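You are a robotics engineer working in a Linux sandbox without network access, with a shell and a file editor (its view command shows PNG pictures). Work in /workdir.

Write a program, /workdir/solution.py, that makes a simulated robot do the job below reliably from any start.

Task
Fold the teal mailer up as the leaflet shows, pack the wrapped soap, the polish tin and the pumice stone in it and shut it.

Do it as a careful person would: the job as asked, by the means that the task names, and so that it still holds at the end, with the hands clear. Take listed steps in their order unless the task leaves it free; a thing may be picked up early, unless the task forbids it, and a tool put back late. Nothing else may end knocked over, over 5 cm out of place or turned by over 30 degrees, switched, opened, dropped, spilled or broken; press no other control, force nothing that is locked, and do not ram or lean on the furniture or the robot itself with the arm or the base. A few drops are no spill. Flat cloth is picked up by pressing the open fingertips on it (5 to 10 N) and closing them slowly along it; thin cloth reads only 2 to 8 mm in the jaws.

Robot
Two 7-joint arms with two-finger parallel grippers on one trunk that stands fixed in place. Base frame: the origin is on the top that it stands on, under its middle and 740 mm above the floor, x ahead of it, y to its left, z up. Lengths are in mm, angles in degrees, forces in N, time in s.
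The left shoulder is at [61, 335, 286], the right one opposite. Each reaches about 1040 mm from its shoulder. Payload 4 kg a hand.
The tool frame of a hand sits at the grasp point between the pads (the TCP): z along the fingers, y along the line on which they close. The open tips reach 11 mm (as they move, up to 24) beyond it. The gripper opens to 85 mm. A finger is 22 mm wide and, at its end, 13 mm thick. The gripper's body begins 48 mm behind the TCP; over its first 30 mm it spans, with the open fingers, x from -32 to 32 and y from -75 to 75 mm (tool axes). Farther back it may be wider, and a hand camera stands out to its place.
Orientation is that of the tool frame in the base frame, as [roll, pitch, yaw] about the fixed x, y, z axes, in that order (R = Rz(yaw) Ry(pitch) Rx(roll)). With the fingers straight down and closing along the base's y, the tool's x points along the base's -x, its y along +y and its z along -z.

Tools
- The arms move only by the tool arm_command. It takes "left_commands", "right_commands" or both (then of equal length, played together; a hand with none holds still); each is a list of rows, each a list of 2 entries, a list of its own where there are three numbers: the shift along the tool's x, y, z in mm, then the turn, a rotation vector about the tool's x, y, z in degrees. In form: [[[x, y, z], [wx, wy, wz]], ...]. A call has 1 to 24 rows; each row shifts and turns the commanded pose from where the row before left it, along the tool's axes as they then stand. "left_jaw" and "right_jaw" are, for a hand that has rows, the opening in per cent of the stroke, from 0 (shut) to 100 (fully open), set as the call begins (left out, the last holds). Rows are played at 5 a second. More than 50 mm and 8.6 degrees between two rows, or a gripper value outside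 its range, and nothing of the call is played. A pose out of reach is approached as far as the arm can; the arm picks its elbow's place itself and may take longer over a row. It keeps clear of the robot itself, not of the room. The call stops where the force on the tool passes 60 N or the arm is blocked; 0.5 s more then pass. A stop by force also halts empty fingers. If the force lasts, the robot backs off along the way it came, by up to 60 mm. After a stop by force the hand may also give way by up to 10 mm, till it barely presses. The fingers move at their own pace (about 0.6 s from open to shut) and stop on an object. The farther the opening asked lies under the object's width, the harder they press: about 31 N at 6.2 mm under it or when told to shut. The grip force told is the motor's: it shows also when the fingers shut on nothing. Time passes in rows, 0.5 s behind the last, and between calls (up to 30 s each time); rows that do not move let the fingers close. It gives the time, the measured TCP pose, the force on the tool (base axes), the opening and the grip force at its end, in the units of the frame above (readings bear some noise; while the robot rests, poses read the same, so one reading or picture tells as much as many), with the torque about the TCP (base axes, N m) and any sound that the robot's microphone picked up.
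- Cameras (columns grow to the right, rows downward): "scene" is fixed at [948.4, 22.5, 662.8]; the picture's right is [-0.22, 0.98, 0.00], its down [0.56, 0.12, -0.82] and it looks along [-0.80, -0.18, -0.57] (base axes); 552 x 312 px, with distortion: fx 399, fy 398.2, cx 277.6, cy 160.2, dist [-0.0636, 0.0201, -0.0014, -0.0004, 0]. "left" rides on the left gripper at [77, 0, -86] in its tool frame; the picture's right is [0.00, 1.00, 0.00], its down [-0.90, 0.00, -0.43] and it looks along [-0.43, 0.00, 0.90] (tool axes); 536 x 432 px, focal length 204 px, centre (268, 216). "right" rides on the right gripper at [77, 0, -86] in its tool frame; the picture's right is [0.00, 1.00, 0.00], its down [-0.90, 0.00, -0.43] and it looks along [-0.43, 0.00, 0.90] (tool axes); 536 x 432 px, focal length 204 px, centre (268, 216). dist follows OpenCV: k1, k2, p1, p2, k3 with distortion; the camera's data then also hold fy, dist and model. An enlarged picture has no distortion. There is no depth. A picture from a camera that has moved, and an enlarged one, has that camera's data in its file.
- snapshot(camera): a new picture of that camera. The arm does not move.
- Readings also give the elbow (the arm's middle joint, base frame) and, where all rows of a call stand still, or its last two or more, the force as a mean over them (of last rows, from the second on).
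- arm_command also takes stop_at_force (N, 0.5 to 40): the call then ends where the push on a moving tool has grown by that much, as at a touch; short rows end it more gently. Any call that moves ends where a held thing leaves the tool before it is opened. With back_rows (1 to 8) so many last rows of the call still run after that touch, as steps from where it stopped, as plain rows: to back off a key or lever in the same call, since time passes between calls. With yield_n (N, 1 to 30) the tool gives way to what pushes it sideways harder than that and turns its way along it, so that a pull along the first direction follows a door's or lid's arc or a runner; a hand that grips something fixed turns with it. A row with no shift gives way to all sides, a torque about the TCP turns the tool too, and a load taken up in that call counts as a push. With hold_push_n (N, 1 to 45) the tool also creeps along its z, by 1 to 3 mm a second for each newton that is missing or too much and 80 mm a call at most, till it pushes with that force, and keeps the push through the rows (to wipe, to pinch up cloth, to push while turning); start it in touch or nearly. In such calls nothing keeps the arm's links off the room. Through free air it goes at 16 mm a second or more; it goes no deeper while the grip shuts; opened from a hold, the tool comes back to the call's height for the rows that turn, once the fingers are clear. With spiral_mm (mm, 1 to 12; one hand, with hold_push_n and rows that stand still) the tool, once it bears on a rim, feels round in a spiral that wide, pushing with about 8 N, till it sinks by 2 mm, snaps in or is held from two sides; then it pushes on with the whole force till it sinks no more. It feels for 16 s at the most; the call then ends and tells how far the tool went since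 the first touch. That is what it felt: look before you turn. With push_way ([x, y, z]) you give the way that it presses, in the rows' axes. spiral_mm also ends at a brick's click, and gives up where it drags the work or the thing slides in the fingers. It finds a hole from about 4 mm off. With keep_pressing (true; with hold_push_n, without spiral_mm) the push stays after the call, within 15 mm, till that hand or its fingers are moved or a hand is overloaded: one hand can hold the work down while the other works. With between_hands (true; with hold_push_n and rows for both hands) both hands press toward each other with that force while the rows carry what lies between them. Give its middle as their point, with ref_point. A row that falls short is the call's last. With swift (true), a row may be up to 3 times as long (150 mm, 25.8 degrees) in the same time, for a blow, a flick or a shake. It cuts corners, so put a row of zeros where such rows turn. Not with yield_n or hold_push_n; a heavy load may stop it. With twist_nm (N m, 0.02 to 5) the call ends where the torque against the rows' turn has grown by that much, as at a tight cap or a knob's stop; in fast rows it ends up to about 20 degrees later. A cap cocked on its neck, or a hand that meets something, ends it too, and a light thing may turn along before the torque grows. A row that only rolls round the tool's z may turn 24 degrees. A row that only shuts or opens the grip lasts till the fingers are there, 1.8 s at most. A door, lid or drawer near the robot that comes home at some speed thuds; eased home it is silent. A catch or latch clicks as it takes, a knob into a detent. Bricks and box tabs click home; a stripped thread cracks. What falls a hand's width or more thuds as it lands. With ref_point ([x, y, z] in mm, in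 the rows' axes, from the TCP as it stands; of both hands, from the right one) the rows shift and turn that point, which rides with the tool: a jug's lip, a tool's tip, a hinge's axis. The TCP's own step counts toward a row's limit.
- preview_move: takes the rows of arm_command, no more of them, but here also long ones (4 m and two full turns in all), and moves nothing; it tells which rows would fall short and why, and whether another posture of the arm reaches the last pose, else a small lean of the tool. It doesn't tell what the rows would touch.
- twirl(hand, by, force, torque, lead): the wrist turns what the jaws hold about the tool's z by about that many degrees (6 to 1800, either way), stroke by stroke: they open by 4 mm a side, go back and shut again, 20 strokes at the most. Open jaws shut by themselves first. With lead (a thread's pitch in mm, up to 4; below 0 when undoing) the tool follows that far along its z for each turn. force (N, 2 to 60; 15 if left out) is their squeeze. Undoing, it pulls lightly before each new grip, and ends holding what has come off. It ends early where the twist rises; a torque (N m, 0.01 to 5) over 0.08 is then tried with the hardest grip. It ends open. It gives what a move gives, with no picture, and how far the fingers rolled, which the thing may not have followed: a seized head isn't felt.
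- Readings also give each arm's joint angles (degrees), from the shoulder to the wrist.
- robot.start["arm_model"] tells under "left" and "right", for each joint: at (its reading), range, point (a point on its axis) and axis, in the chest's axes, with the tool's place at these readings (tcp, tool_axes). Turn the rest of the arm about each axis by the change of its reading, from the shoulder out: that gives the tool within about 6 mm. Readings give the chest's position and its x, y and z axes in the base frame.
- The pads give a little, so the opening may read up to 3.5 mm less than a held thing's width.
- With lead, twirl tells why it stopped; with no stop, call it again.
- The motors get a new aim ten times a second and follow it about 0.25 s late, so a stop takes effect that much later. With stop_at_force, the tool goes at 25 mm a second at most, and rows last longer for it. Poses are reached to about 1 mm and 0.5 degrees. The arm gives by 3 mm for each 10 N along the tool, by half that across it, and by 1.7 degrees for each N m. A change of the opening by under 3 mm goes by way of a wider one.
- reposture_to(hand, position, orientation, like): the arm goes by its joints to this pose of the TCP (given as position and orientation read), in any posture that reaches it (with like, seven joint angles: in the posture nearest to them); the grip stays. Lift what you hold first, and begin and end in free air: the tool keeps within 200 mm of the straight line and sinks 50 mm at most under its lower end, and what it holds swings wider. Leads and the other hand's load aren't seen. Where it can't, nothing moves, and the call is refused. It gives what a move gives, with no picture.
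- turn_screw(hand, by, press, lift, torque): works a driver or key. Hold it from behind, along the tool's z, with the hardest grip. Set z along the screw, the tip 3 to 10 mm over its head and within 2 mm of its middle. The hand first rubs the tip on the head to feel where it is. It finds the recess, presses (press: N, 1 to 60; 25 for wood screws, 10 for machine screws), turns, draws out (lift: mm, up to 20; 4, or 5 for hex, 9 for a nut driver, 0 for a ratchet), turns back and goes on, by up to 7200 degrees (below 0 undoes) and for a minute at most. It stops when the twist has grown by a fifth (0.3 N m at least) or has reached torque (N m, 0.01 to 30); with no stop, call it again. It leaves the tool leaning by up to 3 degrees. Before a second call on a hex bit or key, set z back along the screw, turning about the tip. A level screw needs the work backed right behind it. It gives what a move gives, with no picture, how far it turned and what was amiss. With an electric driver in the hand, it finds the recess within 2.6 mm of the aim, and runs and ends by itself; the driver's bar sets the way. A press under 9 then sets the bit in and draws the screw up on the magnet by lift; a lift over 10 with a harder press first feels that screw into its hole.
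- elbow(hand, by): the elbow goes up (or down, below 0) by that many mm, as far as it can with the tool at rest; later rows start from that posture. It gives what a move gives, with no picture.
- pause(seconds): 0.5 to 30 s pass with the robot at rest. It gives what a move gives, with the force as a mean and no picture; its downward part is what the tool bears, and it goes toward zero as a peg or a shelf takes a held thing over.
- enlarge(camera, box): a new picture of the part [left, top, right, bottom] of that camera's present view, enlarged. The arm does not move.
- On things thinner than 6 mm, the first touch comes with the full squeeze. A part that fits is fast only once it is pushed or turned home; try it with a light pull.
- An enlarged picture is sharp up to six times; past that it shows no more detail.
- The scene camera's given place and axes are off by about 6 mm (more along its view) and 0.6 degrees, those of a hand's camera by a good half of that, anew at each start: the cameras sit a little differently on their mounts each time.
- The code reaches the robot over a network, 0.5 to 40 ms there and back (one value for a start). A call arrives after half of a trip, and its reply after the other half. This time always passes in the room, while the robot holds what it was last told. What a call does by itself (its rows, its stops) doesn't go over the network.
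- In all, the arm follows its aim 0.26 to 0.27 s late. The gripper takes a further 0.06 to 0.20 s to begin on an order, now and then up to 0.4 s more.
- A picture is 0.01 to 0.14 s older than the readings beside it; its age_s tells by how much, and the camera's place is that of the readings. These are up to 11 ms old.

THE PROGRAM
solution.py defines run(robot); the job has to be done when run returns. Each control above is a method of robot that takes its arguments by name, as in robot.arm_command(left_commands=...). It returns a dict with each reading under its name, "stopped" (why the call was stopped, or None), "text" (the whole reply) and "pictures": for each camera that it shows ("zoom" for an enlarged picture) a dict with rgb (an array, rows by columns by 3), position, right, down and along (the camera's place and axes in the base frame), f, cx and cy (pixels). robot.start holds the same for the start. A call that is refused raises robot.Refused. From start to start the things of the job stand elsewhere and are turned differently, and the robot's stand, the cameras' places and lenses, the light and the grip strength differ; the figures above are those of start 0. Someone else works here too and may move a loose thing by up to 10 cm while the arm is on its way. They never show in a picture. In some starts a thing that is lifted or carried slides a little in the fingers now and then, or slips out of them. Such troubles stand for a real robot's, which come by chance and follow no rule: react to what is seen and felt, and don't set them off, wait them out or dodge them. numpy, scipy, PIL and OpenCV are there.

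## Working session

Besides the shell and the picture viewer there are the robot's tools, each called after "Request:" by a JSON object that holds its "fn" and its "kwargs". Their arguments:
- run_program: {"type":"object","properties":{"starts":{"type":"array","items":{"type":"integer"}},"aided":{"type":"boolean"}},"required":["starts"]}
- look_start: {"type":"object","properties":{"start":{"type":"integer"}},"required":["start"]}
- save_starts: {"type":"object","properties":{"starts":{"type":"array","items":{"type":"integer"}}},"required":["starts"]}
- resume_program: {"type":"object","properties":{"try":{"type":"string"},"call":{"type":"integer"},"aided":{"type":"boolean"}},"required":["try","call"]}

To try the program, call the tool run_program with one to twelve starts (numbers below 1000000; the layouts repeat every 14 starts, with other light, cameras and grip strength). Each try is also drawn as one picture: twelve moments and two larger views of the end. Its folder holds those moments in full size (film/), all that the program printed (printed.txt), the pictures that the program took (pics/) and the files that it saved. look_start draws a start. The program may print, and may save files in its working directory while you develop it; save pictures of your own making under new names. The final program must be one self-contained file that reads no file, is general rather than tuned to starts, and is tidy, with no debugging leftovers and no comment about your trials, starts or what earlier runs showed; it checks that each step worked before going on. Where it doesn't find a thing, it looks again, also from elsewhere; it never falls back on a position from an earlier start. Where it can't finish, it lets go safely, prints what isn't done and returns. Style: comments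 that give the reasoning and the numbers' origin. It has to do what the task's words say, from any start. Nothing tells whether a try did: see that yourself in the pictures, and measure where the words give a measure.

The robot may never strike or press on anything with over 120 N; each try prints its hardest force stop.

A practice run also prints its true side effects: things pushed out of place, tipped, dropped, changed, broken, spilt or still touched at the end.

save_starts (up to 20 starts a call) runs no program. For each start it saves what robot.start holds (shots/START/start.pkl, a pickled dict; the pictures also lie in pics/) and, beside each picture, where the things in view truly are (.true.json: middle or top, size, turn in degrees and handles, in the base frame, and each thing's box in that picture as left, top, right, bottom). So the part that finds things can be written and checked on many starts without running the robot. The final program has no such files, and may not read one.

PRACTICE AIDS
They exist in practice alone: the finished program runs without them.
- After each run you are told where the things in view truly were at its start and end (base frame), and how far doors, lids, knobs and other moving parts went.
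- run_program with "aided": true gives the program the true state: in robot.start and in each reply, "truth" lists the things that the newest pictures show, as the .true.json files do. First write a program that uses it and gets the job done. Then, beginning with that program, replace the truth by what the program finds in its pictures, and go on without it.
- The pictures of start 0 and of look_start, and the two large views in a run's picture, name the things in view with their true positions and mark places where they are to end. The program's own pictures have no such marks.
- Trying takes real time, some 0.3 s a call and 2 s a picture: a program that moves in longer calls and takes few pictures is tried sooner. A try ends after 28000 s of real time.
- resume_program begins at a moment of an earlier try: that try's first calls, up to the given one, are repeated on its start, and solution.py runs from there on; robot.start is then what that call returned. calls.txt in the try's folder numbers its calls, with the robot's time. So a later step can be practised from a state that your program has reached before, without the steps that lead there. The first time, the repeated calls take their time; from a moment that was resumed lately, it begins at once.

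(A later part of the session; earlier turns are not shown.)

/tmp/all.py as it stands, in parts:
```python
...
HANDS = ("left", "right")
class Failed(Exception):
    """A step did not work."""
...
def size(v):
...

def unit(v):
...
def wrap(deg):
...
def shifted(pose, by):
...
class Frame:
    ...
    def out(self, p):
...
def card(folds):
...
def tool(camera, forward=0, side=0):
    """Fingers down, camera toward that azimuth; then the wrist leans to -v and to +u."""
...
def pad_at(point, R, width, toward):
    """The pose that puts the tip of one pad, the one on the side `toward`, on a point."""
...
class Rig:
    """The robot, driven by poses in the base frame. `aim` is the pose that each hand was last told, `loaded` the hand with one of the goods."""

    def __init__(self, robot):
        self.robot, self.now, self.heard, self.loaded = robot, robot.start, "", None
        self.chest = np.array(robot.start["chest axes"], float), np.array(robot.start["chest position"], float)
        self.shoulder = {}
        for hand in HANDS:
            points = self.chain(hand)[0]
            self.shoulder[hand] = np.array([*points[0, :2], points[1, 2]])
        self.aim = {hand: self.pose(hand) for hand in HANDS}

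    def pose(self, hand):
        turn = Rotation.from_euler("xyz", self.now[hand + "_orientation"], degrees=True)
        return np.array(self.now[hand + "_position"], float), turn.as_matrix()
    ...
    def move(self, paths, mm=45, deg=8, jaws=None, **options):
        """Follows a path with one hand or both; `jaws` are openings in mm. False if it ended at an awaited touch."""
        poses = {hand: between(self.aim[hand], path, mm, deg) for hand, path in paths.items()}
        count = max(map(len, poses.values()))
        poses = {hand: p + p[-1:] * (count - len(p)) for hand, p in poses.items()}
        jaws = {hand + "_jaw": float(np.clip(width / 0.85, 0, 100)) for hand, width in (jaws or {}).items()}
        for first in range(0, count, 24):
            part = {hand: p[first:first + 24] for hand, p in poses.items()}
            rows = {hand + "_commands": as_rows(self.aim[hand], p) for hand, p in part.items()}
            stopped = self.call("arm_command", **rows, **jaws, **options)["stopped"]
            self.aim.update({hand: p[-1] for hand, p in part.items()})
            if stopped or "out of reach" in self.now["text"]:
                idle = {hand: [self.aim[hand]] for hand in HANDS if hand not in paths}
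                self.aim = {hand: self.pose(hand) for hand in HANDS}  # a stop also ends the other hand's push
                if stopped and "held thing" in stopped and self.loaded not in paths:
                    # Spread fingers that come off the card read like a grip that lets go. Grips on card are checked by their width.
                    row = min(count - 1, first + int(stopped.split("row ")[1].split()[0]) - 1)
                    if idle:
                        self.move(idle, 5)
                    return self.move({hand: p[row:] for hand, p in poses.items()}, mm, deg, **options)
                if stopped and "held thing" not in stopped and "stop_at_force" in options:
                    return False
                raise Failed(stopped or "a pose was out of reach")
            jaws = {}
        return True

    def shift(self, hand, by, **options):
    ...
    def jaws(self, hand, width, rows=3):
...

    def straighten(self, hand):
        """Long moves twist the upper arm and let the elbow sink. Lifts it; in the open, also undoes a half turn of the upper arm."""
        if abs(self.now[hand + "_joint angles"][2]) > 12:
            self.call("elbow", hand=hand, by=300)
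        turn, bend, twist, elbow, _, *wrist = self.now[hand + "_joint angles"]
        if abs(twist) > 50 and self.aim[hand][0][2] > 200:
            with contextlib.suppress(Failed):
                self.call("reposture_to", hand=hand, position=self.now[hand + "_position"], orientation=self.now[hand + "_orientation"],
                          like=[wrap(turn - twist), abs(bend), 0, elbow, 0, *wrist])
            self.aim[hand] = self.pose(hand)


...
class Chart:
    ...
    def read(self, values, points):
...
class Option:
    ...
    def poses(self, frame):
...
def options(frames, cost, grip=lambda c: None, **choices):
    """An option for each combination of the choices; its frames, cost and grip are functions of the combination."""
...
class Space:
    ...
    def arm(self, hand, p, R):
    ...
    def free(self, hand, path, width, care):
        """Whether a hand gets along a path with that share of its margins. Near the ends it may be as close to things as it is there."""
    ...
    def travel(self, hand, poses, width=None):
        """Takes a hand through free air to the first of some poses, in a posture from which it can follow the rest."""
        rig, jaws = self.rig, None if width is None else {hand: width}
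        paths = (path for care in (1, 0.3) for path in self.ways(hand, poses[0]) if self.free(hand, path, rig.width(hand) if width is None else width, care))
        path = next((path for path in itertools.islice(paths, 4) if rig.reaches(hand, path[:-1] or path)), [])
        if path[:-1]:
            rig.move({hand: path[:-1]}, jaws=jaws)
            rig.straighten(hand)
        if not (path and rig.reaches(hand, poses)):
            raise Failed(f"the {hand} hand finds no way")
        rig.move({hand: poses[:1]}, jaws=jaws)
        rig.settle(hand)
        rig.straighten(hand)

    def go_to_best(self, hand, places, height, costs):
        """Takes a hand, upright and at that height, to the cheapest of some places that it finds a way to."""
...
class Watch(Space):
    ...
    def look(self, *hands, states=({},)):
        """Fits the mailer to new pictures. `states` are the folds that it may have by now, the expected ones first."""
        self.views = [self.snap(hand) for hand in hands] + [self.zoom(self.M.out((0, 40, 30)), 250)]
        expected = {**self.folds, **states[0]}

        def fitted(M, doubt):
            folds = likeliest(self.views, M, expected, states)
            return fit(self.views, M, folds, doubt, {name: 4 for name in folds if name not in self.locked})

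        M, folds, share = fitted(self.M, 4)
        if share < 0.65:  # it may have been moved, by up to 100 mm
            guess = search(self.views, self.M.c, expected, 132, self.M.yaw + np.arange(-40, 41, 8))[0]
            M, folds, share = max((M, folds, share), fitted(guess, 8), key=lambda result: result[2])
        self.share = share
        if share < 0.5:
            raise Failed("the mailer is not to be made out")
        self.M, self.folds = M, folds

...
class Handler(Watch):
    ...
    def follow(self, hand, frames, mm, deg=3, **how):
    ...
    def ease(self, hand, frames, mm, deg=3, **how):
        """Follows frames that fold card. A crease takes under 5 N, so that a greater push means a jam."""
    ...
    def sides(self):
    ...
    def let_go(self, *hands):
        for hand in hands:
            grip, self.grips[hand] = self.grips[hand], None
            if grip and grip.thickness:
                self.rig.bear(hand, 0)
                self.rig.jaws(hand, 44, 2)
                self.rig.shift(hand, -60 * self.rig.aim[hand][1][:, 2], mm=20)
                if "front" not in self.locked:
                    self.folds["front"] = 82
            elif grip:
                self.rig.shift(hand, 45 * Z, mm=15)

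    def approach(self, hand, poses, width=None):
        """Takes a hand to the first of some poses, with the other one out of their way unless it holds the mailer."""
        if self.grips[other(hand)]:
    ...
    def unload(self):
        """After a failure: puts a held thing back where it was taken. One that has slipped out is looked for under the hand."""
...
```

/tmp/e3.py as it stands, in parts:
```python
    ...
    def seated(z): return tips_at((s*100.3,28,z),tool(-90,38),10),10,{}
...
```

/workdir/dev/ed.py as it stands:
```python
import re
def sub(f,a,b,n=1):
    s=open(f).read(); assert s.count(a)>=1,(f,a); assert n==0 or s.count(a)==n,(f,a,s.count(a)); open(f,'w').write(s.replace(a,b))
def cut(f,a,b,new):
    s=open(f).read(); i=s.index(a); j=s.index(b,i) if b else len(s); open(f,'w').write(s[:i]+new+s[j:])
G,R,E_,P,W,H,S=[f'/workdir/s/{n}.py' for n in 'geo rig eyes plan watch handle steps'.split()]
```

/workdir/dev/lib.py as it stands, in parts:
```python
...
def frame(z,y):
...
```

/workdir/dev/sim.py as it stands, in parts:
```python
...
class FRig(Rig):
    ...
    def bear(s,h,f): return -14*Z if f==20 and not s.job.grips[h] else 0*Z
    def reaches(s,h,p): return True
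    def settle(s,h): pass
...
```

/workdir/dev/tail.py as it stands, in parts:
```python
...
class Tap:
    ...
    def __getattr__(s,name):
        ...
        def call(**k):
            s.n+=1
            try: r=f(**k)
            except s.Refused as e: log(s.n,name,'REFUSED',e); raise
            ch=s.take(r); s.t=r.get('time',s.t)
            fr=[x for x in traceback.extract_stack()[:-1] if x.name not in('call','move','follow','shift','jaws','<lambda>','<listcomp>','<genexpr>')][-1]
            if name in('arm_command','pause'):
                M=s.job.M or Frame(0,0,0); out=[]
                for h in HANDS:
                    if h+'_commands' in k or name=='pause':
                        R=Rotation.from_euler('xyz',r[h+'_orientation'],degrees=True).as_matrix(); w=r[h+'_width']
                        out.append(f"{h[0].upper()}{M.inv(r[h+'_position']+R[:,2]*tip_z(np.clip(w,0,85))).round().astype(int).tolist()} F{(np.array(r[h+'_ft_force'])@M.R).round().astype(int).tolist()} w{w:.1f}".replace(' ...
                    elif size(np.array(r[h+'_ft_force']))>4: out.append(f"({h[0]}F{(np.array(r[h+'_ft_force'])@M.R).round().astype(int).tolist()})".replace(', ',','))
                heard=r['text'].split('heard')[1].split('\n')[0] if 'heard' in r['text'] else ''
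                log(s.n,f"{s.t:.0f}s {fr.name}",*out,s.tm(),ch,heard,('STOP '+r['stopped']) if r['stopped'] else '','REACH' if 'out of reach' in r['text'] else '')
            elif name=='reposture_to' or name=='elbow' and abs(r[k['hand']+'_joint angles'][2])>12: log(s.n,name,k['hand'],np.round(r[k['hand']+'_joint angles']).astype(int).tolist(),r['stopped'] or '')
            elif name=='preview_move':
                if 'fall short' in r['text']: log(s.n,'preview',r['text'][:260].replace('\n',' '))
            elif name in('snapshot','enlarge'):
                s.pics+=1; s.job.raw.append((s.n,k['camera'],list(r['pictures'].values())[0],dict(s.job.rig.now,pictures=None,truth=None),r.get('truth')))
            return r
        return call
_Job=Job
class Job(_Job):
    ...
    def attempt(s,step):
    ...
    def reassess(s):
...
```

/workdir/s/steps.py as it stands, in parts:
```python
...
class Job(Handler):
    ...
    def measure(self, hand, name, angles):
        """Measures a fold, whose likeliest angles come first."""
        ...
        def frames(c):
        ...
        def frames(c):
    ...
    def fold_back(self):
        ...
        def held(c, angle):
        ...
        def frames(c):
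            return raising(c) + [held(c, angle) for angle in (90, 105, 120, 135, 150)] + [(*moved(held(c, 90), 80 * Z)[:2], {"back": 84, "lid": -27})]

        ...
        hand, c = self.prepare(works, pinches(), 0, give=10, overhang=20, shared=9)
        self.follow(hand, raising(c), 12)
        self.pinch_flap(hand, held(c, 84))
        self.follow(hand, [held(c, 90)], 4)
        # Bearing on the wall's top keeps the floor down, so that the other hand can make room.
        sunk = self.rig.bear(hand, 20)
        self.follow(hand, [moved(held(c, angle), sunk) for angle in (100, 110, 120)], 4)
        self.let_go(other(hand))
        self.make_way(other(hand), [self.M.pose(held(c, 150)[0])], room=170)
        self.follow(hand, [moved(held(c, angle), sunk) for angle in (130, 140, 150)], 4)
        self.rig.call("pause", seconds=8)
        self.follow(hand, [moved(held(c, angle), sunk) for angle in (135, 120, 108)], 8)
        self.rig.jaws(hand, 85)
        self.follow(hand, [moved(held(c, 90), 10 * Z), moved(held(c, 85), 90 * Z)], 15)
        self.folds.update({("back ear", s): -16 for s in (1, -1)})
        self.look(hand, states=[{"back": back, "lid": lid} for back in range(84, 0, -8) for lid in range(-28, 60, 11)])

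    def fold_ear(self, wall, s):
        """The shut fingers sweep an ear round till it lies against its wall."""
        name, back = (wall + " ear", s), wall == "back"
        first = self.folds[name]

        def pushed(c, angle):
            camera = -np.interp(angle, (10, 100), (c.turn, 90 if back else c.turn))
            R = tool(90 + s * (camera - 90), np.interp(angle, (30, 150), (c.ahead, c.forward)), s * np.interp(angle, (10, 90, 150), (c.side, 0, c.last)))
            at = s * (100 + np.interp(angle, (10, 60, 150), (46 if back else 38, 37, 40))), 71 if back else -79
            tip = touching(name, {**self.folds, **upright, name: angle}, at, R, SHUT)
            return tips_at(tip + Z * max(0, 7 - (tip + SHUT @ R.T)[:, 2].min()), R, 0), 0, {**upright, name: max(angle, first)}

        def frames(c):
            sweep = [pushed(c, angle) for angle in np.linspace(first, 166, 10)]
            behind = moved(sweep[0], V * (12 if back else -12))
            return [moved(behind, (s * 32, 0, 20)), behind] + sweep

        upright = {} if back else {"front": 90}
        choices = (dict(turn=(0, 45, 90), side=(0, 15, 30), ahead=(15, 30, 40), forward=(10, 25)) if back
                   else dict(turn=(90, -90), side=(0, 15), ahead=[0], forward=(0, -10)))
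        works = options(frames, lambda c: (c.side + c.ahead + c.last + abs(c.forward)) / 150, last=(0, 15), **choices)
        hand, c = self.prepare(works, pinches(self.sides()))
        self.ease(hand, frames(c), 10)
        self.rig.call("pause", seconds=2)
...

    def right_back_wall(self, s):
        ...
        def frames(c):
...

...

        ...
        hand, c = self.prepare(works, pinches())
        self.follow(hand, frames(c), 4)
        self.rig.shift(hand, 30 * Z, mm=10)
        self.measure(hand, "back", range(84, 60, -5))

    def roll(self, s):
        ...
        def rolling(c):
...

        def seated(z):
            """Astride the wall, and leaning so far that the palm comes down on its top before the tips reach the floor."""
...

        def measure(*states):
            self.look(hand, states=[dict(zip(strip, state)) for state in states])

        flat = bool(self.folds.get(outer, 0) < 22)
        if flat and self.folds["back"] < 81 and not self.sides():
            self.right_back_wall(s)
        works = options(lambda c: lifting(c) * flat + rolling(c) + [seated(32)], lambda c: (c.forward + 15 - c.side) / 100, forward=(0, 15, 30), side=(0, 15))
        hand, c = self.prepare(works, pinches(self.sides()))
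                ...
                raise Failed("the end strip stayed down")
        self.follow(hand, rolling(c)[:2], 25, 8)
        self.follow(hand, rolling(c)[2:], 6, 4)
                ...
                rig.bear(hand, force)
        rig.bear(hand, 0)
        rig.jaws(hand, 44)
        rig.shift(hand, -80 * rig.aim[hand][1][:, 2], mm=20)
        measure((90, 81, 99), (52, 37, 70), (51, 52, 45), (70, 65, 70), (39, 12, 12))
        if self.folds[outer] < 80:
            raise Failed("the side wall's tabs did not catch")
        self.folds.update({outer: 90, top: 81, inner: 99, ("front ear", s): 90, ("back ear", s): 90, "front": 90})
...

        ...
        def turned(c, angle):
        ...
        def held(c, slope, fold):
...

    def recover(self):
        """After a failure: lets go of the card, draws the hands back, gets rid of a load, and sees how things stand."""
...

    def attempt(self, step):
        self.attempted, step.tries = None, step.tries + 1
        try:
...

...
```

View /workdir/runs/068_start8/film.png

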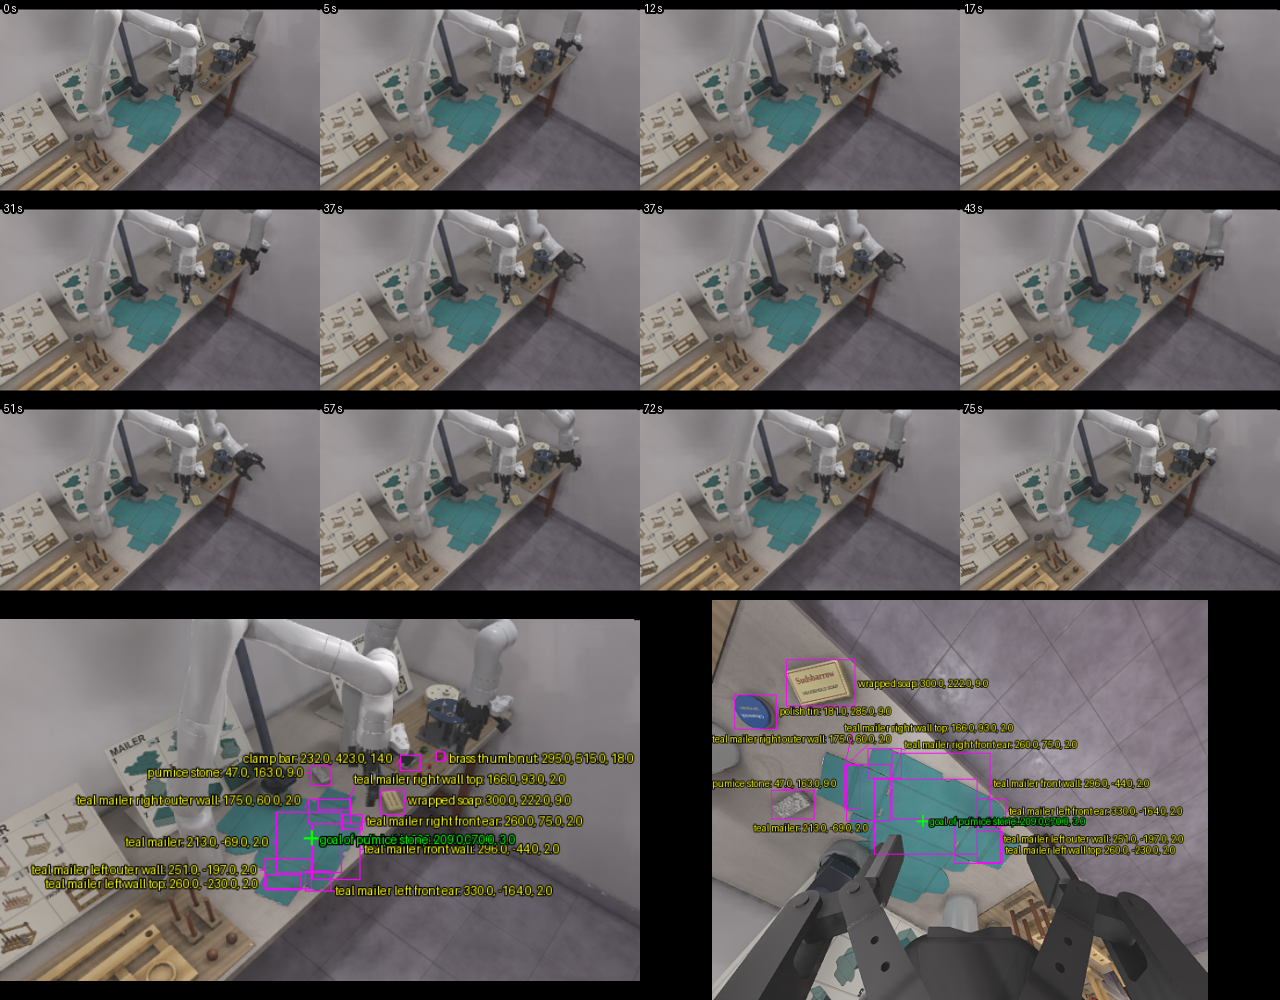

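```bash
cd /workdir; cp -r s backup/s_$(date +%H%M); cat > /tmp/ed1.py <<'E'
exec(open('dev/ed.py').read())
# posture
cut(R,'    def straighten(self, hand):',None,'') if False else None
src=open(R).read(); i=src.index('    def straighten(self, hand):')
open(R,'w').write(src[:i]+'''    def flipped(self, hand):
        """A wrist that has been straight may come out of it bent the wrong way, with the forearm half turned."""
        turn, bend = self.now[hand + "_joint angles"][4:6]
        return abs(turn) > 110 or bend < -15

    def straighten(self, hand):
        """Long moves twist the upper arm and let the elbow sink. Lifts it; high up, also undoes half turns of the arm."""
        if abs(self.now[hand + "_joint angles"][2]) > 12:
            self.call("elbow", hand=hand, by=300)
        turn, bend, twist, elbow, forearm, wrist, roll = self.now[hand + "_joint angles"]
        if (abs(twist) > 50 or self.flipped(hand)) and self.aim[hand][0][2] > 240:
            with contextlib.suppress(Failed):
                self.call("reposture_to", hand=hand, position=self.now[hand + "_position"], orientation=self.now[hand + "_orientation"],
                          like=[wrap(turn - twist), abs(bend), 0, elbow, 0, abs(wrist), wrap(roll + forearm)])
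            self.aim[hand] = self.pose(hand)
''')
sub(P,'''        rig, jaws = self.rig, None if width is None else {hand: width}
''','''        rig, jaws = self.rig, None if width is None else {hand: width}
        up = [shifted(rig.aim[hand], Z * max(0, 270 - rig.aim[hand][0][2]))]
        if rig.flipped(hand) and self.free(hand, up, rig.width(hand), 0.3) and rig.reaches(hand, up):
            rig.move({hand: up})
            rig.straighten(hand)
''')
sub(P,'''        rig.settle(hand)
        rig.straighten(hand)
''','''        rig.settle(hand)
        rig.straighten(hand)
        rig.trail[hand] = [poses[0]]
''')
# trail
sub(R,'''"""The robot, driven by poses in the base frame. `aim` is the pose that each hand was last told, `loaded` the hand with one of the goods."""''',
'''"""The robot, driven by poses in the base frame.

    `aim` is the pose that each hand was last told, `trail` its way since it was last in free air, and
    `loaded` the hand with one of the goods."""''')
sub(R,'''        self.aim = {hand: self.pose(hand) for hand in HANDS}

    def pose''','''        self.aim = {hand: self.pose(hand) for hand in HANDS}
        self.trail = {hand: [] for hand in HANDS}

    def pose''')
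sub(R,'''            self.aim.update({hand: p[-1] for hand, p in part.items()})
''','''            played = int(stopped.split("row ")[1].split()[0]) - 1 if stopped and "row " in stopped else 24
            for hand, p in part.items():
                self.aim[hand] = p[-1]
                self.trail[hand] += p[:played]
''')
sub(R,'''                    row = min(count - 1, first + int(stopped.split("row ")[1].split()[0]) - 1)
''','')
sub(R,"{hand: p[row:] for","{hand: p[min(count - 1, first + played):] for")
sub(W,'''        expected = {**self.folds, **states[0]}
''','''        self.rig.trail.update({hand: [self.rig.aim[hand]] for hand in hands})
        expected = {**self.folds, **states[0]}
''')
cut(S,'    def recover(self):','    def attempt(self','''    def withdraw(self, hand):
        """Frees a hand from the card. It may be hooked under a flap, so it goes back the way it came before it rises."""
        rig = self.rig
        if self.grips[hand]:
            return self.let_go(hand)
        back = rig.trail[hand][::-1]
        if hand != rig.loaded and 1 < rig.width(hand) < 30:
            rig.jaws(hand, 44)
        if back and not rig.move({hand: back}, 10, 6, stop_at_force=18) and hand != rig.loaded:
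            rig.jaws(hand, 85)
        if rig.aim[hand][0][2] < 150:
            rig.shift(hand, -60 * unit(rig.aim[hand][1][:, 2] - Z), mm=10, stop_at_force=25)

    def recover(self):
        """After a failure: frees the hands, the holding one last, gets rid of a load, and sees how things stand."""
        for hand in sorted(HANDS, key=lambda hand: bool(self.grips[hand])):
            with contextlib.suppress(Failed):
                self.withdraw(hand)
            self.rig.trail[hand] = []
        with contextlib.suppress(Failed):
            if self.rig.loaded:
                self.unload()
            if self.M:
                self.reassess()

''')
sub(H,'''                self.rig.shift(hand, 45 * Z, mm=15)
''','''                self.rig.shift(hand, 45 * Z, mm=15)
            if grip:
                self.rig.trail[hand] = []
''')
# ear
sub(S,'''        works = options(frames, lambda c: (c.side + c.ahead + c.last + abs(c.forward)) / 150, last=(0, 15), **choices)
''','''        works = options(frames, lambda c: (back * c.turn / 3 + c.side + c.ahead + c.last + abs(c.forward)) / 150, last=(0, 15), **choices)
        works = [o for o in works if not back or o.choice.turn < 90 or o.choice.ahead == 40]  # or the hand fouls the wing
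''')
# back wall farther
sub(S,"for angle in (90, 105, 120, 135, 150)]","for angle in (90, 105, 120, 140, 160)]")
sub(S,"held(c, 150)[0])]","held(c, 160)[0])]")
sub(S,"for angle in (130, 140, 150)]","for angle in (130, 140, 150, 160)]")
sub(S,"for angle in (135, 120, 108)]","for angle in (145, 128, 113)]")
sub(S,'''        self.follow(hand, frames(c), 4)
        self.rig.shift(hand, 30 * Z, mm=10)''','''        self.follow(hand, frames(c), 4)
        self.rig.call("pause", seconds=8)
        self.rig.shift(hand, 30 * Z, mm=10)''')
# roll
cut(S,'        def seated(z):','        def measure(*states)','''        def seated(z, width=10):
            """Astride the wall, and leaning so far that the palm comes down on its top before the tips reach the floor."""
            return pad_at((s * 105.5, 28, z), tool(-90, 38), width, s * U), width, {outer: 90, top: 81, inner: 99}

''')
sub(S,"if flat and self.folds[\"back\"] < 81 and not self.sides():","if flat and not self.sides():")
sub(S,"rolling(c) + [seated(32)]","rolling(c) + [seated(32, 48), seated(14)]")
cut(S,'        self.follow(hand, rolling(c)[:2], 25, 8)','        rig.bear(hand, 0)\n        rig.jaws(hand, 44)','''        rig.heard, stood = "", self.folds[outer] >= 80
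        self.follow(hand, rolling(c)[:2], 25, 8)
        self.ease(hand, rolling(c)[2:] + [seated(33, 54)], 6, 4)
        for width in (40, 28, 18):
            self.follow(hand, [seated(31, width)] * 2, 6, jaws={hand: width})
        self.follow(hand, [seated(31)] * 4, 6, jaws={hand: 0})
        rig.jaws(hand, 8)  # a light grip, in which the wall can slide
        if rig.width(hand) > 42:
            raise Failed("the end strip does not roll in")
        self.follow(hand, [seated(10)], 4, stop_at_force=16)
        for force in (28, 35, 42, 49):  # the tabs go in at 10 to 42 N
            if "click" not in rig.heard:
                rig.bear(hand, force)
''')
sub(S,"        if self.folds[outer] < 80:\n","        if self.folds[outer] < 80 or not (\"click\" in rig.heard or stood):\n")
E
python3 /tmp/ed1.py; python3 - <<'E'
exec(open('/workdir/dev/ed.py').read())
T='/workdir/dev/tail.py'
sub(T,"heard=r['text']","""for h in HANDS:
                    if h+'_commands' in k and not r['stopped'] and fr.name!='bear' and getattr(s,'want',{}).get(h) is not None and len(k[h+'_commands'])<24 and size(s.want[h]-r[h+'_position'])>9: out.append(f"OFF{((r[h+'_position']-s.want[h])@M.R).round().astype(int).tolist()}M{r[h+'_moment']} "+'|'.join(l[:120] for l in r['text'].split('\\n') if not l.startswith(('left_','right_','time','chest'))))
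                heard=r['text']""")
sub(T,"_Job=Job","""_mv=Rig.move
def move(s,paths,*a,**k):
    s.robot.want={h:p[-1][0] for h,p in paths.items()}; return _mv(s,paths,*a,**k)
Rig.move=move
_Job=Job""")
E
./b - 5; OMP_NUM_THREADS=1 python3 dev/sim.py 8 -s5
```

```text
built
== layout 8 [213. -69. 106.]
  lift the front wall    2.64 l 5s
  fold the front wall    1.75 r 3s
  raise the back wall    0.74 r 7s carryR(0.2)->[323, -144, 90]
  fold the back wall     0.90 l 2s carryR(-0.1)->[258, -168, 60]
  ld the first front ear 0.35 l 2s carryL(0.2)->[258, -144, 90]
Could not roll the first side wall: there is no room for it
Could not roll the first side wall: there is no room for it
Could not roll the first side wall: there is no room for it
Could not roll the first side wall: there is no room for it
  cpu 29 robot 297
```

```bash
cd /workdir; sed -i 's/\[seated(32, 48), seated(14)\]/[seated(33, 54), seated(31)]/' s/steps.py; ./b - 5; OMP_NUM_THREADS=1 python3 dev/sim.py 8 -s5
```

```text
built
== layout 8 [213. -69. 106.]
  lift the front wall    2.64 l 5s
  fold the front wall    1.75 r 4s
  raise the back wall    0.74 r 9s carryR(0.2)->[323, -144, 90]
  fold the back wall     0.90 l 3s carryR(-0.1)->[258, -168, 60]
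  ld the first front ear 0.35 l 3s carryL(0.2)->[258, -144, 90]
  ll the first side wall 1.39 l 5s carryR(0.0)->[271, -120, 90]
  d the second front ear 0.10 r 6s carryL(0.0)->[245, -24, 105]
  ld the second back ear 1.32 r 7s
  cpu 49 robot 351
```

```bash
cd /workdir; (OMP_NUM_THREADS=1 python3 dev/sim.py 0 6 7 2 13 -v -s3 > /tmp/simB.txt 2>&1 &) ; sleep 3; echo started
```

```text
started
```

Request:
{"fn": "run_program", "kwargs": {"starts": [36,32,31], "aided": true}}

```text
start 36: the program ran to its end; ended at 386 s after 335 calls; force stops 0; side effects: none; picture: runs/069_start36/film.png
truly, at the start (base frame, mm): teal mailer middle [213.0, -69.0, 2.0], turned 106.0 degrees; wrapped soap middle [300.0, 222.0, 9.0], turned -36.0 degrees; teal mailer inside top [209.0, -70.0, 3.0], turned 106.0 degrees; polish tin middle [181.0, 285.0, 9.0], turned 132.0 degrees; pumice stone middle [47.0, 163.0, 9.0], turned -20.0 degrees; teal mailer front wall middle [296.0, -44.0, 2.0], turned to 0.0 degrees (shut 90.0, open 0.0); teal mailer right front ear middle [260.0, 75.0, 2.0], turned to -0.0 degrees (shut 90.0, open 0.0); teal mailer left front ear middle [330.0, -164.0, 2.0], turned to -0.0 degrees (shut 90.0, open 0.0); brass thumb nut middle [295.0, 515.0, 18.0], turned 90.0 degrees; teal mailer right outer wall middle [175.0, 60.0, 2.0], turned to -0.0 degrees (shut 90.0, open 0.0); teal mailer right wall top middle [166.0, 93.0, 2.0], turned to 0.0 degrees (shut 90.0, open 0.0); terminal cap middle [295.0, 395.0, 13.0], turned 90.0 degrees; teal mailer left outer wall middle [251.0, -197.0, 2.0], turned to -0.0 degrees (shut 90.0, open 0.0); teal mailer right inner wall middle [157.0, 125.0, 2.0], turned to 0.0 degrees (shut 90.0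, open 0.0); teal mailer left wall top middle [260.0, -230.0, 2.0], turned to 0.0 degrees (shut 90.0, open 0.0); teal mailer back wall middle [129.0, -93.0, 2.0], turned to -0.0 degrees (shut 90.0, open 0.0)
truly, at the end (base frame, mm): teal mailer middle [376.0, -168.0, 31.0], turned 81.0 degrees; wrapped soap middle [300.0, 222.0, 9.0], turned -36.0 degrees; teal mailer inside top [371.0, -167.0, 30.0], turned 81.0 degrees; polish tin middle [181.0, 285.0, 9.0], turned 132.0 degrees; pumice stone middle [47.0, 163.0, 9.0], turned -20.0 degrees; tall peg middle [225.0, -495.0, 59.0], turned 90.0 degrees; ball finial middle [298.0, -498.0, 17.0], turned 90.0 degrees; tall peg middle [225.0, -438.0, 59.0], turned 90.0 degrees; tall peg middle [160.0, -495.0, 59.0], turned 90.0 degrees; drainer frame middle [225.0, -700.0, 20.0], turned 90.0 degrees; ball finial middle [298.0, -438.0, 17.0], turned 90.0 degrees; tall peg middle [160.0, -438.0, 59.0], turned 90.0 degrees; teal mailer right inner wall middle [409.0, 31.0, 31.0], turned to -0.0 degrees (shut 90.0, open 0.0); terminal cap middle [295.0, 395.0, 13.0], turned 90.0 degrees; teal mailer left inner wall middle [342.0, -366.0, 31.0], turned to 0.0 degrees (shut 90.0, open 0.0); teal mailer right wall top middle [403.0, -2.0, 31.0], turned to -0.0 degrees (shut 90.0, open 0.0)
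truly, parts that move: teal mailer front wall turns from 90 (shut) to 0 (open) degrees: 0 at the start, 0 to 148.7 on the way, 66.7 at the end; teal mailer right front ear turns from 90 (shut) to 0 (open) degrees: -0 at the start, -35.1 to -0 on the way, -16.2 at the end; teal mailer left front ear turns from 90 (shut) to 0 (open) degrees: -0 at the start, -35.1 to -0 on the way, -16.2 at the end; teal mailer right outer wall turns from 90 (shut) to 0 (open) degrees: -0 at the start, -0 to 2.2 on the way, 0.1 at the end; teal mailer right wall top turns from 90 (shut) to 0 (open) degrees: 0 at the start, 0 to 0 on the way, -0 at the end; teal mailer left outer wall turns from 90 (shut) to 0 (open) degrees: -0 at the start, -0 to 0.1 on the way, 0.1 at the end; teal mailer right inner wall turns from 90 (shut) to 0 (open) degrees: 0 at the start, 0 to 0 on the way, -0 at the end; teal mailer left wall top turns from 90 (shut) to 0 (open) degrees: 0 at the start, 0 to 0 on the way, 0 at the end
Could not fold the back wall: the mailer is not to be made out
Could not fold the back wall: there is no room for it
Could not fold the back wall: there is no room for it
Could not fold the back wall: there is no room for it
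Not done: fold the back wall, fold the first front ear, fold the first back ear, roll the first side wall, fold the second front ear, fold the second back ear, roll the second side wall, pack the wrapped soap, push the wrapped soap aside, pack the polish tin, push the polish tin aside, pack the pumice stone, fold the first wing, fold the second wing, fold the tuck flap, shut the lid
calls 335 pics 60 t 386 cpu 51

start 32: the program ran to its end; ended at 775 s after 604 calls; force stops 0; side effects: none; picture: runs/069_start32/film.png
truly, at the start (base frame, mm): teal mailer middle [242.0, -51.0, 2.0], turned 87.0 degrees; wrapped soap middle [254.0, 326.0, 9.0], turned -8.0 degrees; teal mailer inside top [238.0, -51.0, 3.0], turned 87.0 degrees; polish tin middle [112.0, 192.0, 9.0], turned 178.0 degrees; pumice stone middle [16.0, 200.0, 9.0], turned -90.0 degrees; teal mailer right front ear middle [334.0, 69.0, 2.0], turned to -0.0 degrees (shut 90.0, open 0.0); brass thumb nut middle [345.0, 565.0, 18.0], turned 90.0 degrees; teal mailer front wall middle [329.0, -56.0, 2.0], turned to 0.0 degrees (shut 90.0, open 0.0); terminal cap middle [345.0, 500.0, 13.0], turned 90.0 degrees; teal mailer right outer wall middle [249.0, 83.0, 2.0], turned to -0.0 degrees (shut 90.0, open 0.0); teal mailer right wall top middle [250.0, 116.0, 2.0], turned to 0.0 degrees (shut 90.0, open 0.0); terminal cap middle [345.0, 445.0, 13.0], turned 90.0 degrees; teal mailer right inner wall middle [252.0, 150.0, 2.0], turned to 0.0 degrees (shut 90.0, open 0.0); anode seal middle [280.0, 565.0, 16.0], turned 90.0 degrees; heater flange middle [285.0, 695.0, 94.0], turned 90.0 degrees; clamp bar middle [282.0, 473.0, 14.0], turned 90.0 degrees
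truly, at the end (base frame, mm): teal mailer middle [318.0, -61.0, 2.0], turned 90.0 degrees; wrapped soap middle [254.0, 326.0, 9.0], turned -8.0 degrees; teal mailer inside top [314.0, -61.0, 3.0], turned 90.0 degrees; polish tin middle [112.0, 192.0, 9.0], turned 178.0 degrees; pumice stone middle [16.0, 200.0, 9.0], turned -90.0 degrees; tall peg middle [275.0, -445.0, 59.0], turned 90.0 degrees; ball finial middle [348.0, -448.0, 17.0], turned 90.0 degrees; tall peg middle [275.0, -388.0, 59.0], turned 90.0 degrees; teal mailer right inner wall middle [320.0, 66.0, 77.0], turned to 74.6 degrees (shut 90.0, open 0.0); tall peg middle [210.0, -445.0, 59.0], turned 90.0 degrees; teal mailer right wall top middle [320.0, 83.0, 51.0], turned to 5.6 degrees (shut 90.0, open 0.0); ball finial middle [348.0, -388.0, 17.0], turned 90.0 degrees; tall peg middle [210.0, -388.0, 59.0], turned 90.0 degrees; drainer frame middle [275.0, -650.0, 20.0], turned 90.0 degrees; teal mailer right front ear middle [357.0, 38.0, 35.0], turned to 92.1 degrees (shut 90.0, open 0.0); teal mailer right outer wall middle [320.0, 62.0, 25.0], turned to 50.2 degrees (shut 90.0, open 0.0)
truly, parts that move: teal mailer right front ear turns from 90 (shut) to 0 (open) degrees: -0 at the start, -50.8 to 162.4 on the way, 92.1 at the end; teal mailer front wall turns from 90 (shut) to 0 (open) degrees: 0 at the start, 0 to 152.7 on the way, 78.1 at the end; teal mailer right outer wall turns from 90 (shut) to 0 (open) degrees: -0 at the start, -0.1 to 90.3 on the way, 50.2 at the end; teal mailer right wall top turns from 90 (shut) to 0 (open) degrees: 0 at the start, -3 to 23.8 on the way, 5.6 at the end; teal mailer right inner wall turns from 90 (shut) to 0 (open) degrees: 0 at the start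, 0 to 128.3 on the way, 74.6 at the end; teal mailer left front ear turns from 90 (shut) to 0 (open) degrees: -0 at the start, -50.8 to -0 on the way, -25.2 at the end; teal mailer left inner wall turns from 90 (shut) to 0 (open) degrees: 0 at the start, 0 to 0.7 on the way, 0.6 at the end; teal mailer left wall top turns from 90 (shut) to 0 (open) degrees: 0 at the start, 0 to 0.9 on the way, 0.7 at the end
Could not roll the first side wall: the end strip does not roll in
Could not roll the first side wall: the end strip does not roll in
Could not roll the first side wall: the end strip does not roll in
Could not roll the first side wall: the end strip does not roll in
Not done: roll the first side wall, fold the second front ear, fold the second back ear, roll the second side wall, pack the wrapped soap, push the wrapped soap aside, pack the polish tin, push the polish tin aside, pack the pumice stone, fold the first wing, fold the second wing, fold the tuck flap, shut the lid
calls 604 pics 102 t 775 cpu 64

start 31: the program ran to its end; ended at 665 s after 509 calls; force stops 0; side effects: none; picture: runs/069_start31/film.png
truly, at the start (base frame, mm): teal mailer middle [266.0, -64.0, 2.0], turned 79.0 degrees; wrapped soap middle [292.0, 239.0, 9.0], turned -12.0 degrees; teal mailer inside top [263.0, -63.0, 3.0], turned 79.0 degrees; polish tin middle [206.0, 323.0, 9.0], turned -16.0 degrees; pumice stone middle [157.0, 201.0, 9.0], turned 19.0 degrees; teal mailer right front ear middle [375.0, 42.0, 2.0], turned to -0.0 degrees (shut 90.0, open 0.0); teal mailer front wall middle [352.0, -81.0, 2.0], turned to -0.0 degrees (shut 90.0, open 0.0); teal mailer right outer wall middle [292.0, 67.0, 2.0], turned to 0.0 degrees (shut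 90.0, open 0.0); teal mailer right wall top middle [299.0, 100.0, 2.0], turned to 0.0 degrees (shut 90.0, open 0.0); teal mailer left front ear middle [326.0, -203.0, 2.0], turned to -0.0 degrees (shut 90.0, open 0.0); teal mailer right inner wall middle [306.0, 133.0, 2.0], turned to 0.0 degrees (shut 90.0, open 0.0); terminal cap middle [295.0, 395.0, 13.0], turned 90.0 degrees; terminal cap middle [295.0, 450.0, 13.0], turned 90.0 degrees; teal mailer left outer wall middle [240.0, -196.0, 2.0], turned to -0.0 degrees (shut 90.0, open 0.0); brass thumb nut middle [295.0, 515.0, 18.0], turned 90.0 degrees; teal mailer right back ear middle [207.0, 75.0, 2.0], turned to 0.0 degrees (shut 90.0, open 0.0)
truly, at the end (base frame, mm): teal mailer middle [250.0, -46.0, 2.0], turned 105.0 degrees; wrapped soap middle [292.0, 239.0, 9.0], turned -12.0 degrees; teal mailer inside top [246.0, -47.0, 3.0], turned 105.0 degrees; polish tin middle [206.0, 323.0, 9.0], turned -16.0 degrees; pumice stone middle [157.0, 201.0, 9.0], turned 19.0 degrees; ball finial middle [298.0, -438.0, 17.0], turned 90.0 degrees; teal mailer left inner wall middle [303.0, -240.0, 2.0], turned to 0.2 degrees (shut 90.0, open 0.0); tall peg middle [225.0, -438.0, 59.0], turned 90.0 degrees; teal mailer left wall top middle [295.0, -208.0, 2.0], turned to 0.2 degrees (shut 90.0, open 0.0); teal mailer left lid wing middle [185.0, -183.0, 105.0], turned to 0.0 degrees (shut 90.0, open 0.0); ball finial middle [298.0, -498.0, 17.0], turned 90.0 degrees; teal mailer left front ear middle [306.0, -133.0, 30.0], turned to 92.1 degrees (shut 90.0, open 0.0); teal mailer right wall top middle [224.0, 51.0, 63.0], turned to 79.9 degrees (shut 90.0, open 0.0); tall peg middle [225.0, -495.0, 59.0], turned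 90.0 degrees; teal mailer left outer wall middle [286.0, -175.0, 2.0], turned to 0.3 degrees (shut 90.0, open 0.0); teal mailer right outer wall middle [223.0, 54.0, 32.0], turned to 89.6 degrees (shut 90.0, open 0.0)
truly, parts that move: teal mailer right front ear turns from 90 (shut) to 0 (open) degrees: -0 at the start, -49.7 to 160.7 on the way, 89.5 at the end; teal mailer front wall turns from 90 (shut) to 0 (open) degrees: -0 at the start, -0 to 152.3 on the way, 91.2 at the end; teal mailer right outer wall turns from 90 (shut) to 0 (open) degrees: 0 at the start, -0.1 to 90 on the way, 89.6 at the end; teal mailer right wall top turns from 90 (shut) to 0 (open) degrees: 0 at the start, -0.3 to 88.2 on the way, 79.9 at the end; teal mailer left front ear turns from 90 (shut) to 0 (open) degrees: -0 at the start, -49.7 to 165.1 on the way, 92.1 at the end; teal mailer right inner wall turns from 90 (shut) to 0 (open) degrees: 0 at the start, 0 to 110.2 on the way, 99.3 at the end; teal mailer left outer wall turns from 90 (shut) to 0 (open) degrees: -0 at the start, -0 to 0.4 on the way, 0.3 at the end; teal mailer right back ear turns from 90 (shut) to 0 (open) degrees: 0 at the start, -64.9 to 168.5 on the way, 89.5 at the end
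Could not fold the second back ear: there is no room for it
Could not fold the second back ear: there is no room for it
Could not fold the second back ear: there is no room for it
Could not fold the second back ear: there is no room for it
Not done: fold the second back ear, roll the second side wall, pack the wrapped soap, push the wrapped soap aside, pack the polish tin, push the polish tin aside, pack the pumice stone, fold the first wing, fold the second wing, fold the tuck flap, shut the lid
calls 509 pics 98 t 664 cpu 90
```

```bash
cd /workdir; grep -n '===' runs/069_start36/log.txt | head -7 | cut -c1-60; W=190 ./lg 069_start36 4 5 | grep -v elbow | head -62 | tail -44
```

```text
1:=== 1 find the mailer and the goods call 0 t 0 cpu 0
20:=== 2 lift the front wall call 42 t 37 cpu 5
42:=== 3 fold the front wall call 69 t 82 cpu 10
66:=== 4 raise the back wall call 101 t 139 cpu 14
97:=== 5 fold the back wall call 139 t 193 cpu 20
130:=== 6 fold the back wall call 198 t 247 cpu 26
154:=== 7 fold the back wall call 244 t 287 cpu 35
=== 4 raise the back wall call 101 t 139 cpu 14
 plan 1.61 at [ 326.9 -144. 90. ] right [u=-35 v=-56.5 cam=0 for=0 sid=15] hold [u=80 v=88 cam=90 for=-16 sid=20] 3.6s
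 look#113 [209.8 -70.1 106.8] [0,-3],-0.8 share 0.69 fw=90/88 rfe=-22/-16 lfe=-17/-16 0.1s
114 156s take R[-33,-58,35] F[0,-1,0] w60.2 [0,-3],-0.8 
115 158s take R[-34,-57,30] F[1,0,0] w2.9 [0,-1],-0.8 
116 163s bring R[-154,-135,30] F[0,0,0] w2.9 [-106,-91],-16.8 fw=90 
 look#118 [ 327.6 -146.1 90.3] [1,1],-0.3 share 0.85 fw=91/90 rfe=-22/-16 lfe=-16/-16 0.1s
 plan 0.78 at [ 327.6 -146.1 90.3] stay right [u=-35 v=-56.5 cam=0 for=0 sid=15] hold [u=80 v=88 cam=135 for=-16 sid=20] 1.1s
 look#127 [ 326.2 -144.5 90.6] [0,-1],-0.6 share 0.78 fw=91/90 rfe=-22/-16 lfe=-16/-16 0.1s
128 177s take L[79,88,7] F[-2,0,0] w0.0 [0,-1],-0.6 
129 178s bear L[79,88,5] F[4,1,16] w0.0 [0,-1],-0.6 
130 178s bear L[79,88,4] F[5,1,22] w0.0 [0,-1],-0.6 
131 179s bear L[78,88,4] F[6,3,28] w0.0 [0,-1],-0.6 
132 183s raise_back (lF[6,2,26]) R[-36,35,137] F[-1,-2,-2] w3.3 [-2,41],-0.6,tilt74 fw=36 row=2 bw=74 
133 186s raise_back L[78,88,4] F[6,3,27] w0.0 R[-36,35,137] F[1,-2,-2] w3.3 [-2,41],-0.6,tilt74 
134 187s raise_back L[80,88,14] F[0,0,0] w0.0 [-2,52],-0.6,tilt63 fw=46 bw=57 l=4 
135 189s raise_back R[-34,-19,109] F[0,0,0] w2.6 [0,16],-0.6,tilt43 fw=58 bw=41 l=2 
136 191s raise_back L[79,88,123] F[-1,-1,0] w0.0 [-1,17],0.4,tilt43 
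137 193s raise_back R[-35,-56,30] F[1,1,3] w2.6 [-1,0],0.4 fw=90 bw=32 row=1 
 look#139 [ 326.3 -144.2 90.6] [-2,0],0.4 share 0.79 fw=94/90 rfe=-22/-16 lfe=-17/-16 bw=31/32 0.1s
=== 5 fold the back wall call 139 t 193 cpu 20
 plan 1.99 at [248.9 -48. 150. ] right [s=-1 cam=180 sid=15] hold [u=35 v=-56.5 cam=180 for=0 sid=0] 1.1s
140 196s let_go R[-35,-56,32] F[0,0,0] w43.9 [-2,1],0.4,tilt11 fw=76 
141 198s let_go R[-19,-57,89] F[1,1,0] w43.9 [1,0],2.4,tilt31 fw=70 l=-0 
 look#152 [ 326.3 -144.2 90.6] [-22,-47],-8.6,tilt27 share 0.39 fw=82/67 rfe=-22/-16 lfe=-17/-16 bw=31/31 0.3s
FAILED the mailer is not to be made out
153 206s withdraw L[35,-56,87] F[-1,0,-1] w59.6 [-22,-47],-8.6,tilt27 
154 209s withdraw L[35,-56,147] F[0,0,0] w59.6 [-24,-49],-9.6,tilt31 
155 211s withdraw R[-190,-241,246] F[1,0,0] w43.9 [-24,-49],-9.6,tilt31 
 look#198 [ 368.5 -166.6 80.4] [0,-8],0.6,tilt31 share 0.44 fw=94/67 rfe=-3/-16 lfe=-2/-16 bw=27/31 l=-41/-0 row=18/0 rwt=1/-0 riw=1/-0 rlw=-14/1 low=18/0 lwt=1/0 liw=1/0 llw=-12/0 5.0s
```

```bash
cd /workdir; grep '===' runs/069_start32/log.txt | cut -c1-50 | sed -n '5,9p'; W=150 ./lg 069_start32 5 | tail -8; W=330 ./lg 069_start32 8 | grep -v "elbow\| take \| bite \| bear " | awk '/FAILED/{print;exit} {print}'
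```

```text
=== 5 fold the back wall call 157 t 197 cpu 19
=== 6 fold the first front ear call 189 t 246 cpu 
=== 7 fold the first back ear call 217 t 286 cpu 2
=== 8 roll the first side wall call 239 t 328 cpu 
=== 9 roll the first side wall call 357 t 470 cpu 
181 228s let_go (lF[2,-3,22]) R[-71,-56,27] F[-1,-1,0] w43.8 [0,-1],-1.3 fw=78 l=-26 bw=116 
182 229s let_go (lF[3,-4,21]) R[-71,-56,89] F[0,0,0] w43.8 [0,-1],-1.3 
183 232s fold_back L[113,3,83] F[2,0,26] w3.1 OFF[-2,3,14]M[-0.34,0.14,-0.06] left joints allow a turn about the tool's z of: [90.0,-340.0] [-1,2],-2.
184 240s fold_back L[113,1,77] F[0,0,14] w2.7 R[-71,-56,88] F[-1,-1,0] w43.8 [-1,2],-2.3 rlw=-2 rbe=-39 l=-60 
185 242s fold_back L[116,33,105] F[0,0,0] w2.7 [2,3],-0.3,tilt1 rlw=-0 rbe=-18 l=-25 lbe=-18 
186 244s fold_back L[120,33,118] F[0,0,0] w85.2 [2,-3],-3.3 
187 246s fold_back L[120,63,225] F[0,0,0] w85.2 [2,-4],-3.3 bw=84 l=-27 
 look#189 [297.5 -91.8 131.7] [-1,0],0.3 share 0.86 fw=82/77 rfe=-25/-26 lfe=-25/-26 bw=79/84 rbe=-13/-18 lbe=-14/-18 l=-18/-27 0.3s
=== 8 roll the first side wall call 239 t 328 cpu 34
 plan 0.10 at [294.4 -97.2 75.2] stay left [tur=0 sid=0 for=10] hold [u=-70 v=-56.5 cam=180 for=0 sid=0] 0.1s
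 look#247 [295.1 -96.7 75.4] [0,0],-0.4 share 0.94 fw=94/90 rfe=93/92 lfe=-27/-26 bw=74/74 rbe=93/90 lbe=-17/-16 l=-29/-29 0.2s
248 337s right_back_wall L[100,8,49] F[0,0,4] w0.2 (rF[-2,2,16]) [0,0],-0.4 bw=92 
249 346s right_back_wall L[100,8,49] F[1,0,4] w0.2 R[-69,-57,19] F[-1,2,14] w2.9 [0,-1],-0.4 
250 347s right_back_wall L[101,7,76] F[0,0,1] w0.2 (rF[-3,2,13]) [0,-1],-0.4 bw=84 
 look#252 [295.4 -96.9 75.4] [0,-1],-0.4 share 0.94 fw=93/90 rfe=93/92 lfe=-27/-26 bw=85/84 rbe=93/89 lbe=-16/-16 l=-30/-29 0.1s
 plan 1.60 at [322.5 -96. 90. ] left [for=0 sid=15] hold [u=-70 v=-56.5 cam=180 for=0 sid=-15] 1.9s
260 356s bring R[-44,-97,19] F[-1,0,1] w2.9 [8,-25],14.6 
 look#262 [322.1 -95. 89.8] [0,0],0.2 share 0.94 fw=93/90 rfe=93/92 lfe=-28/-26 bw=83/81 rbe=93/89 lbe=-16/-16 l=-31/-29 0.1s
 plan 1.17 at [322.1 -95. 89.8] stay left [for=0 sid=15] hold [u=-70 v=-56.5 cam=180 for=0 sid=-15] 0.8s
263 358s let_go R[-68,-56,21] F[0,0,-1] w43.9 [0,0],0.2 fw=78 bw=80 
264 359s let_go R[-68,-57,81] F[0,1,-1] w43.9 [0,0],0.2 
 look#270 [322.3 -94.5 89.7] [-1,0],0.3 share 0.93 fw=81/78 rfe=93/92 lfe=-27/-26 bw=81/80 rbe=94/89 lbe=-16/-16 l=-31/-29 0.1s
 look#281 [322.4 -95. 90. ] [0,-1],-0.0 share 0.95 fw=90/90 rfe=93/92 lfe=-27/-26 bw=79/78 rbe=94/89 lbe=-15/-16 l=-31/-29 0.2s
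282 372s roll L[213,-29,3] F[0,-2,5] w54.7 (rF[2,2,14]) [0,-1],-0.0 
287 381s roll L[176,-28,52] F[6,2,5] w55.6 (rF[-7,0,14]) [-5,-1],-0.0 riw=38 rwt=13 
288 383s roll L[210,-28,10] F[1,0,-1] w54.0 (rF[-3,0,12]) [-4,-2],-0.0 riw=13 rwt=-1 
289 386s roll L[183,-29,28] F[5,2,2] w55.2 (rF[-5,0,14]) [-5,-1],-0.0 riw=33 rwt=9 
290 391s roll L[75,-21,102] F[2,-1,2] w54.2 (rF[-2,0,10]) [-4,-1],1.0 riw=53 rwt=14 row=61 
291 392s roll L[58,-21,101] F[1,0,2] w54.2 (rF[-2,-1,11]) [-4,-1],1.0 row=71 
292 395s roll L[153,-28,65] F[1,0,0] w54.2 (rF[-2,0,10]) [-3,-2],-0.0 riw=28 rwt=3 row=34 
293 396s roll L[238,-1,100] F[0,-1,0] w54.2 (rF[-3,-1,8]) [-3,-2],-0.0 row=32 
 look#295 [323.6 -97.5 90.1] [-1,0],-0.1 share 0.86 fw=90/90 rfe=93/92 lfe=-27/-26 bw=78/78 rbe=94/89 lbe=-16/-16 l=-30/-29 row=41/32 rwt=12/3 riw=11/27 0.2s
296 398s roll L[238,-1,39] F[-1,0,-1] w53.5 (rF[1,0,11]) [0,0],-0.1 
297 404s ease L[121,-1,75] F[0,0,2] w54.1 (rF[1,0,9]) [0,0],-0.1 rwt=13 riw=52 row=81 
298 409s ease L[77,18,35] F[2,-6,4] w56.8 (rF[-1,3,9]) [-2,5],0.9 riw=104 row=88 
299 411s ease L[77,19,36] F[0,-8,5] w57.5 (rF[0,3,9]) [-2,6],0.9 
300 412s roll L[81,19,36] F[0,-5,4] w56.7 (rF[-1,3,11]) [-1,6],0.9 riw=111 rwt=9 row=84 rbe=88 
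301 413s roll L[85,20,36] F[-7,-6,0] w57.7 (rF[4,6,7]) [2,7],0.9 
302 414s roll L[87,20,37] F[-12,-8,-1] w57.7 (rF[9,7,10]) OFF[-9,-5,2]M[-0.14,-0.32,0.47] left joints allow a turn about the tool's z of: [270.0,-180.0] [4,8],-0.1 
303 415s roll L[90,20,36] F[-15,-7,0] w57.7 (rF[14,7,10]) OFF[-10,-5,2]M[-0.17,-0.35,0.36] left joints allow a turn about the tool's z of: [270.0,-180.0] [6,8],-0.1 
304 418s roll L[85,16,36] F[-3,-1,0] w57.7 (rF[5,4,9]) OFF[-15,-8,2]M[0.0,-0.13,0.07] left joints allow a turn about the tool's z of: [270.0,-180.0] [1,5],-0.1 
FAILED the end strip does not roll in
```

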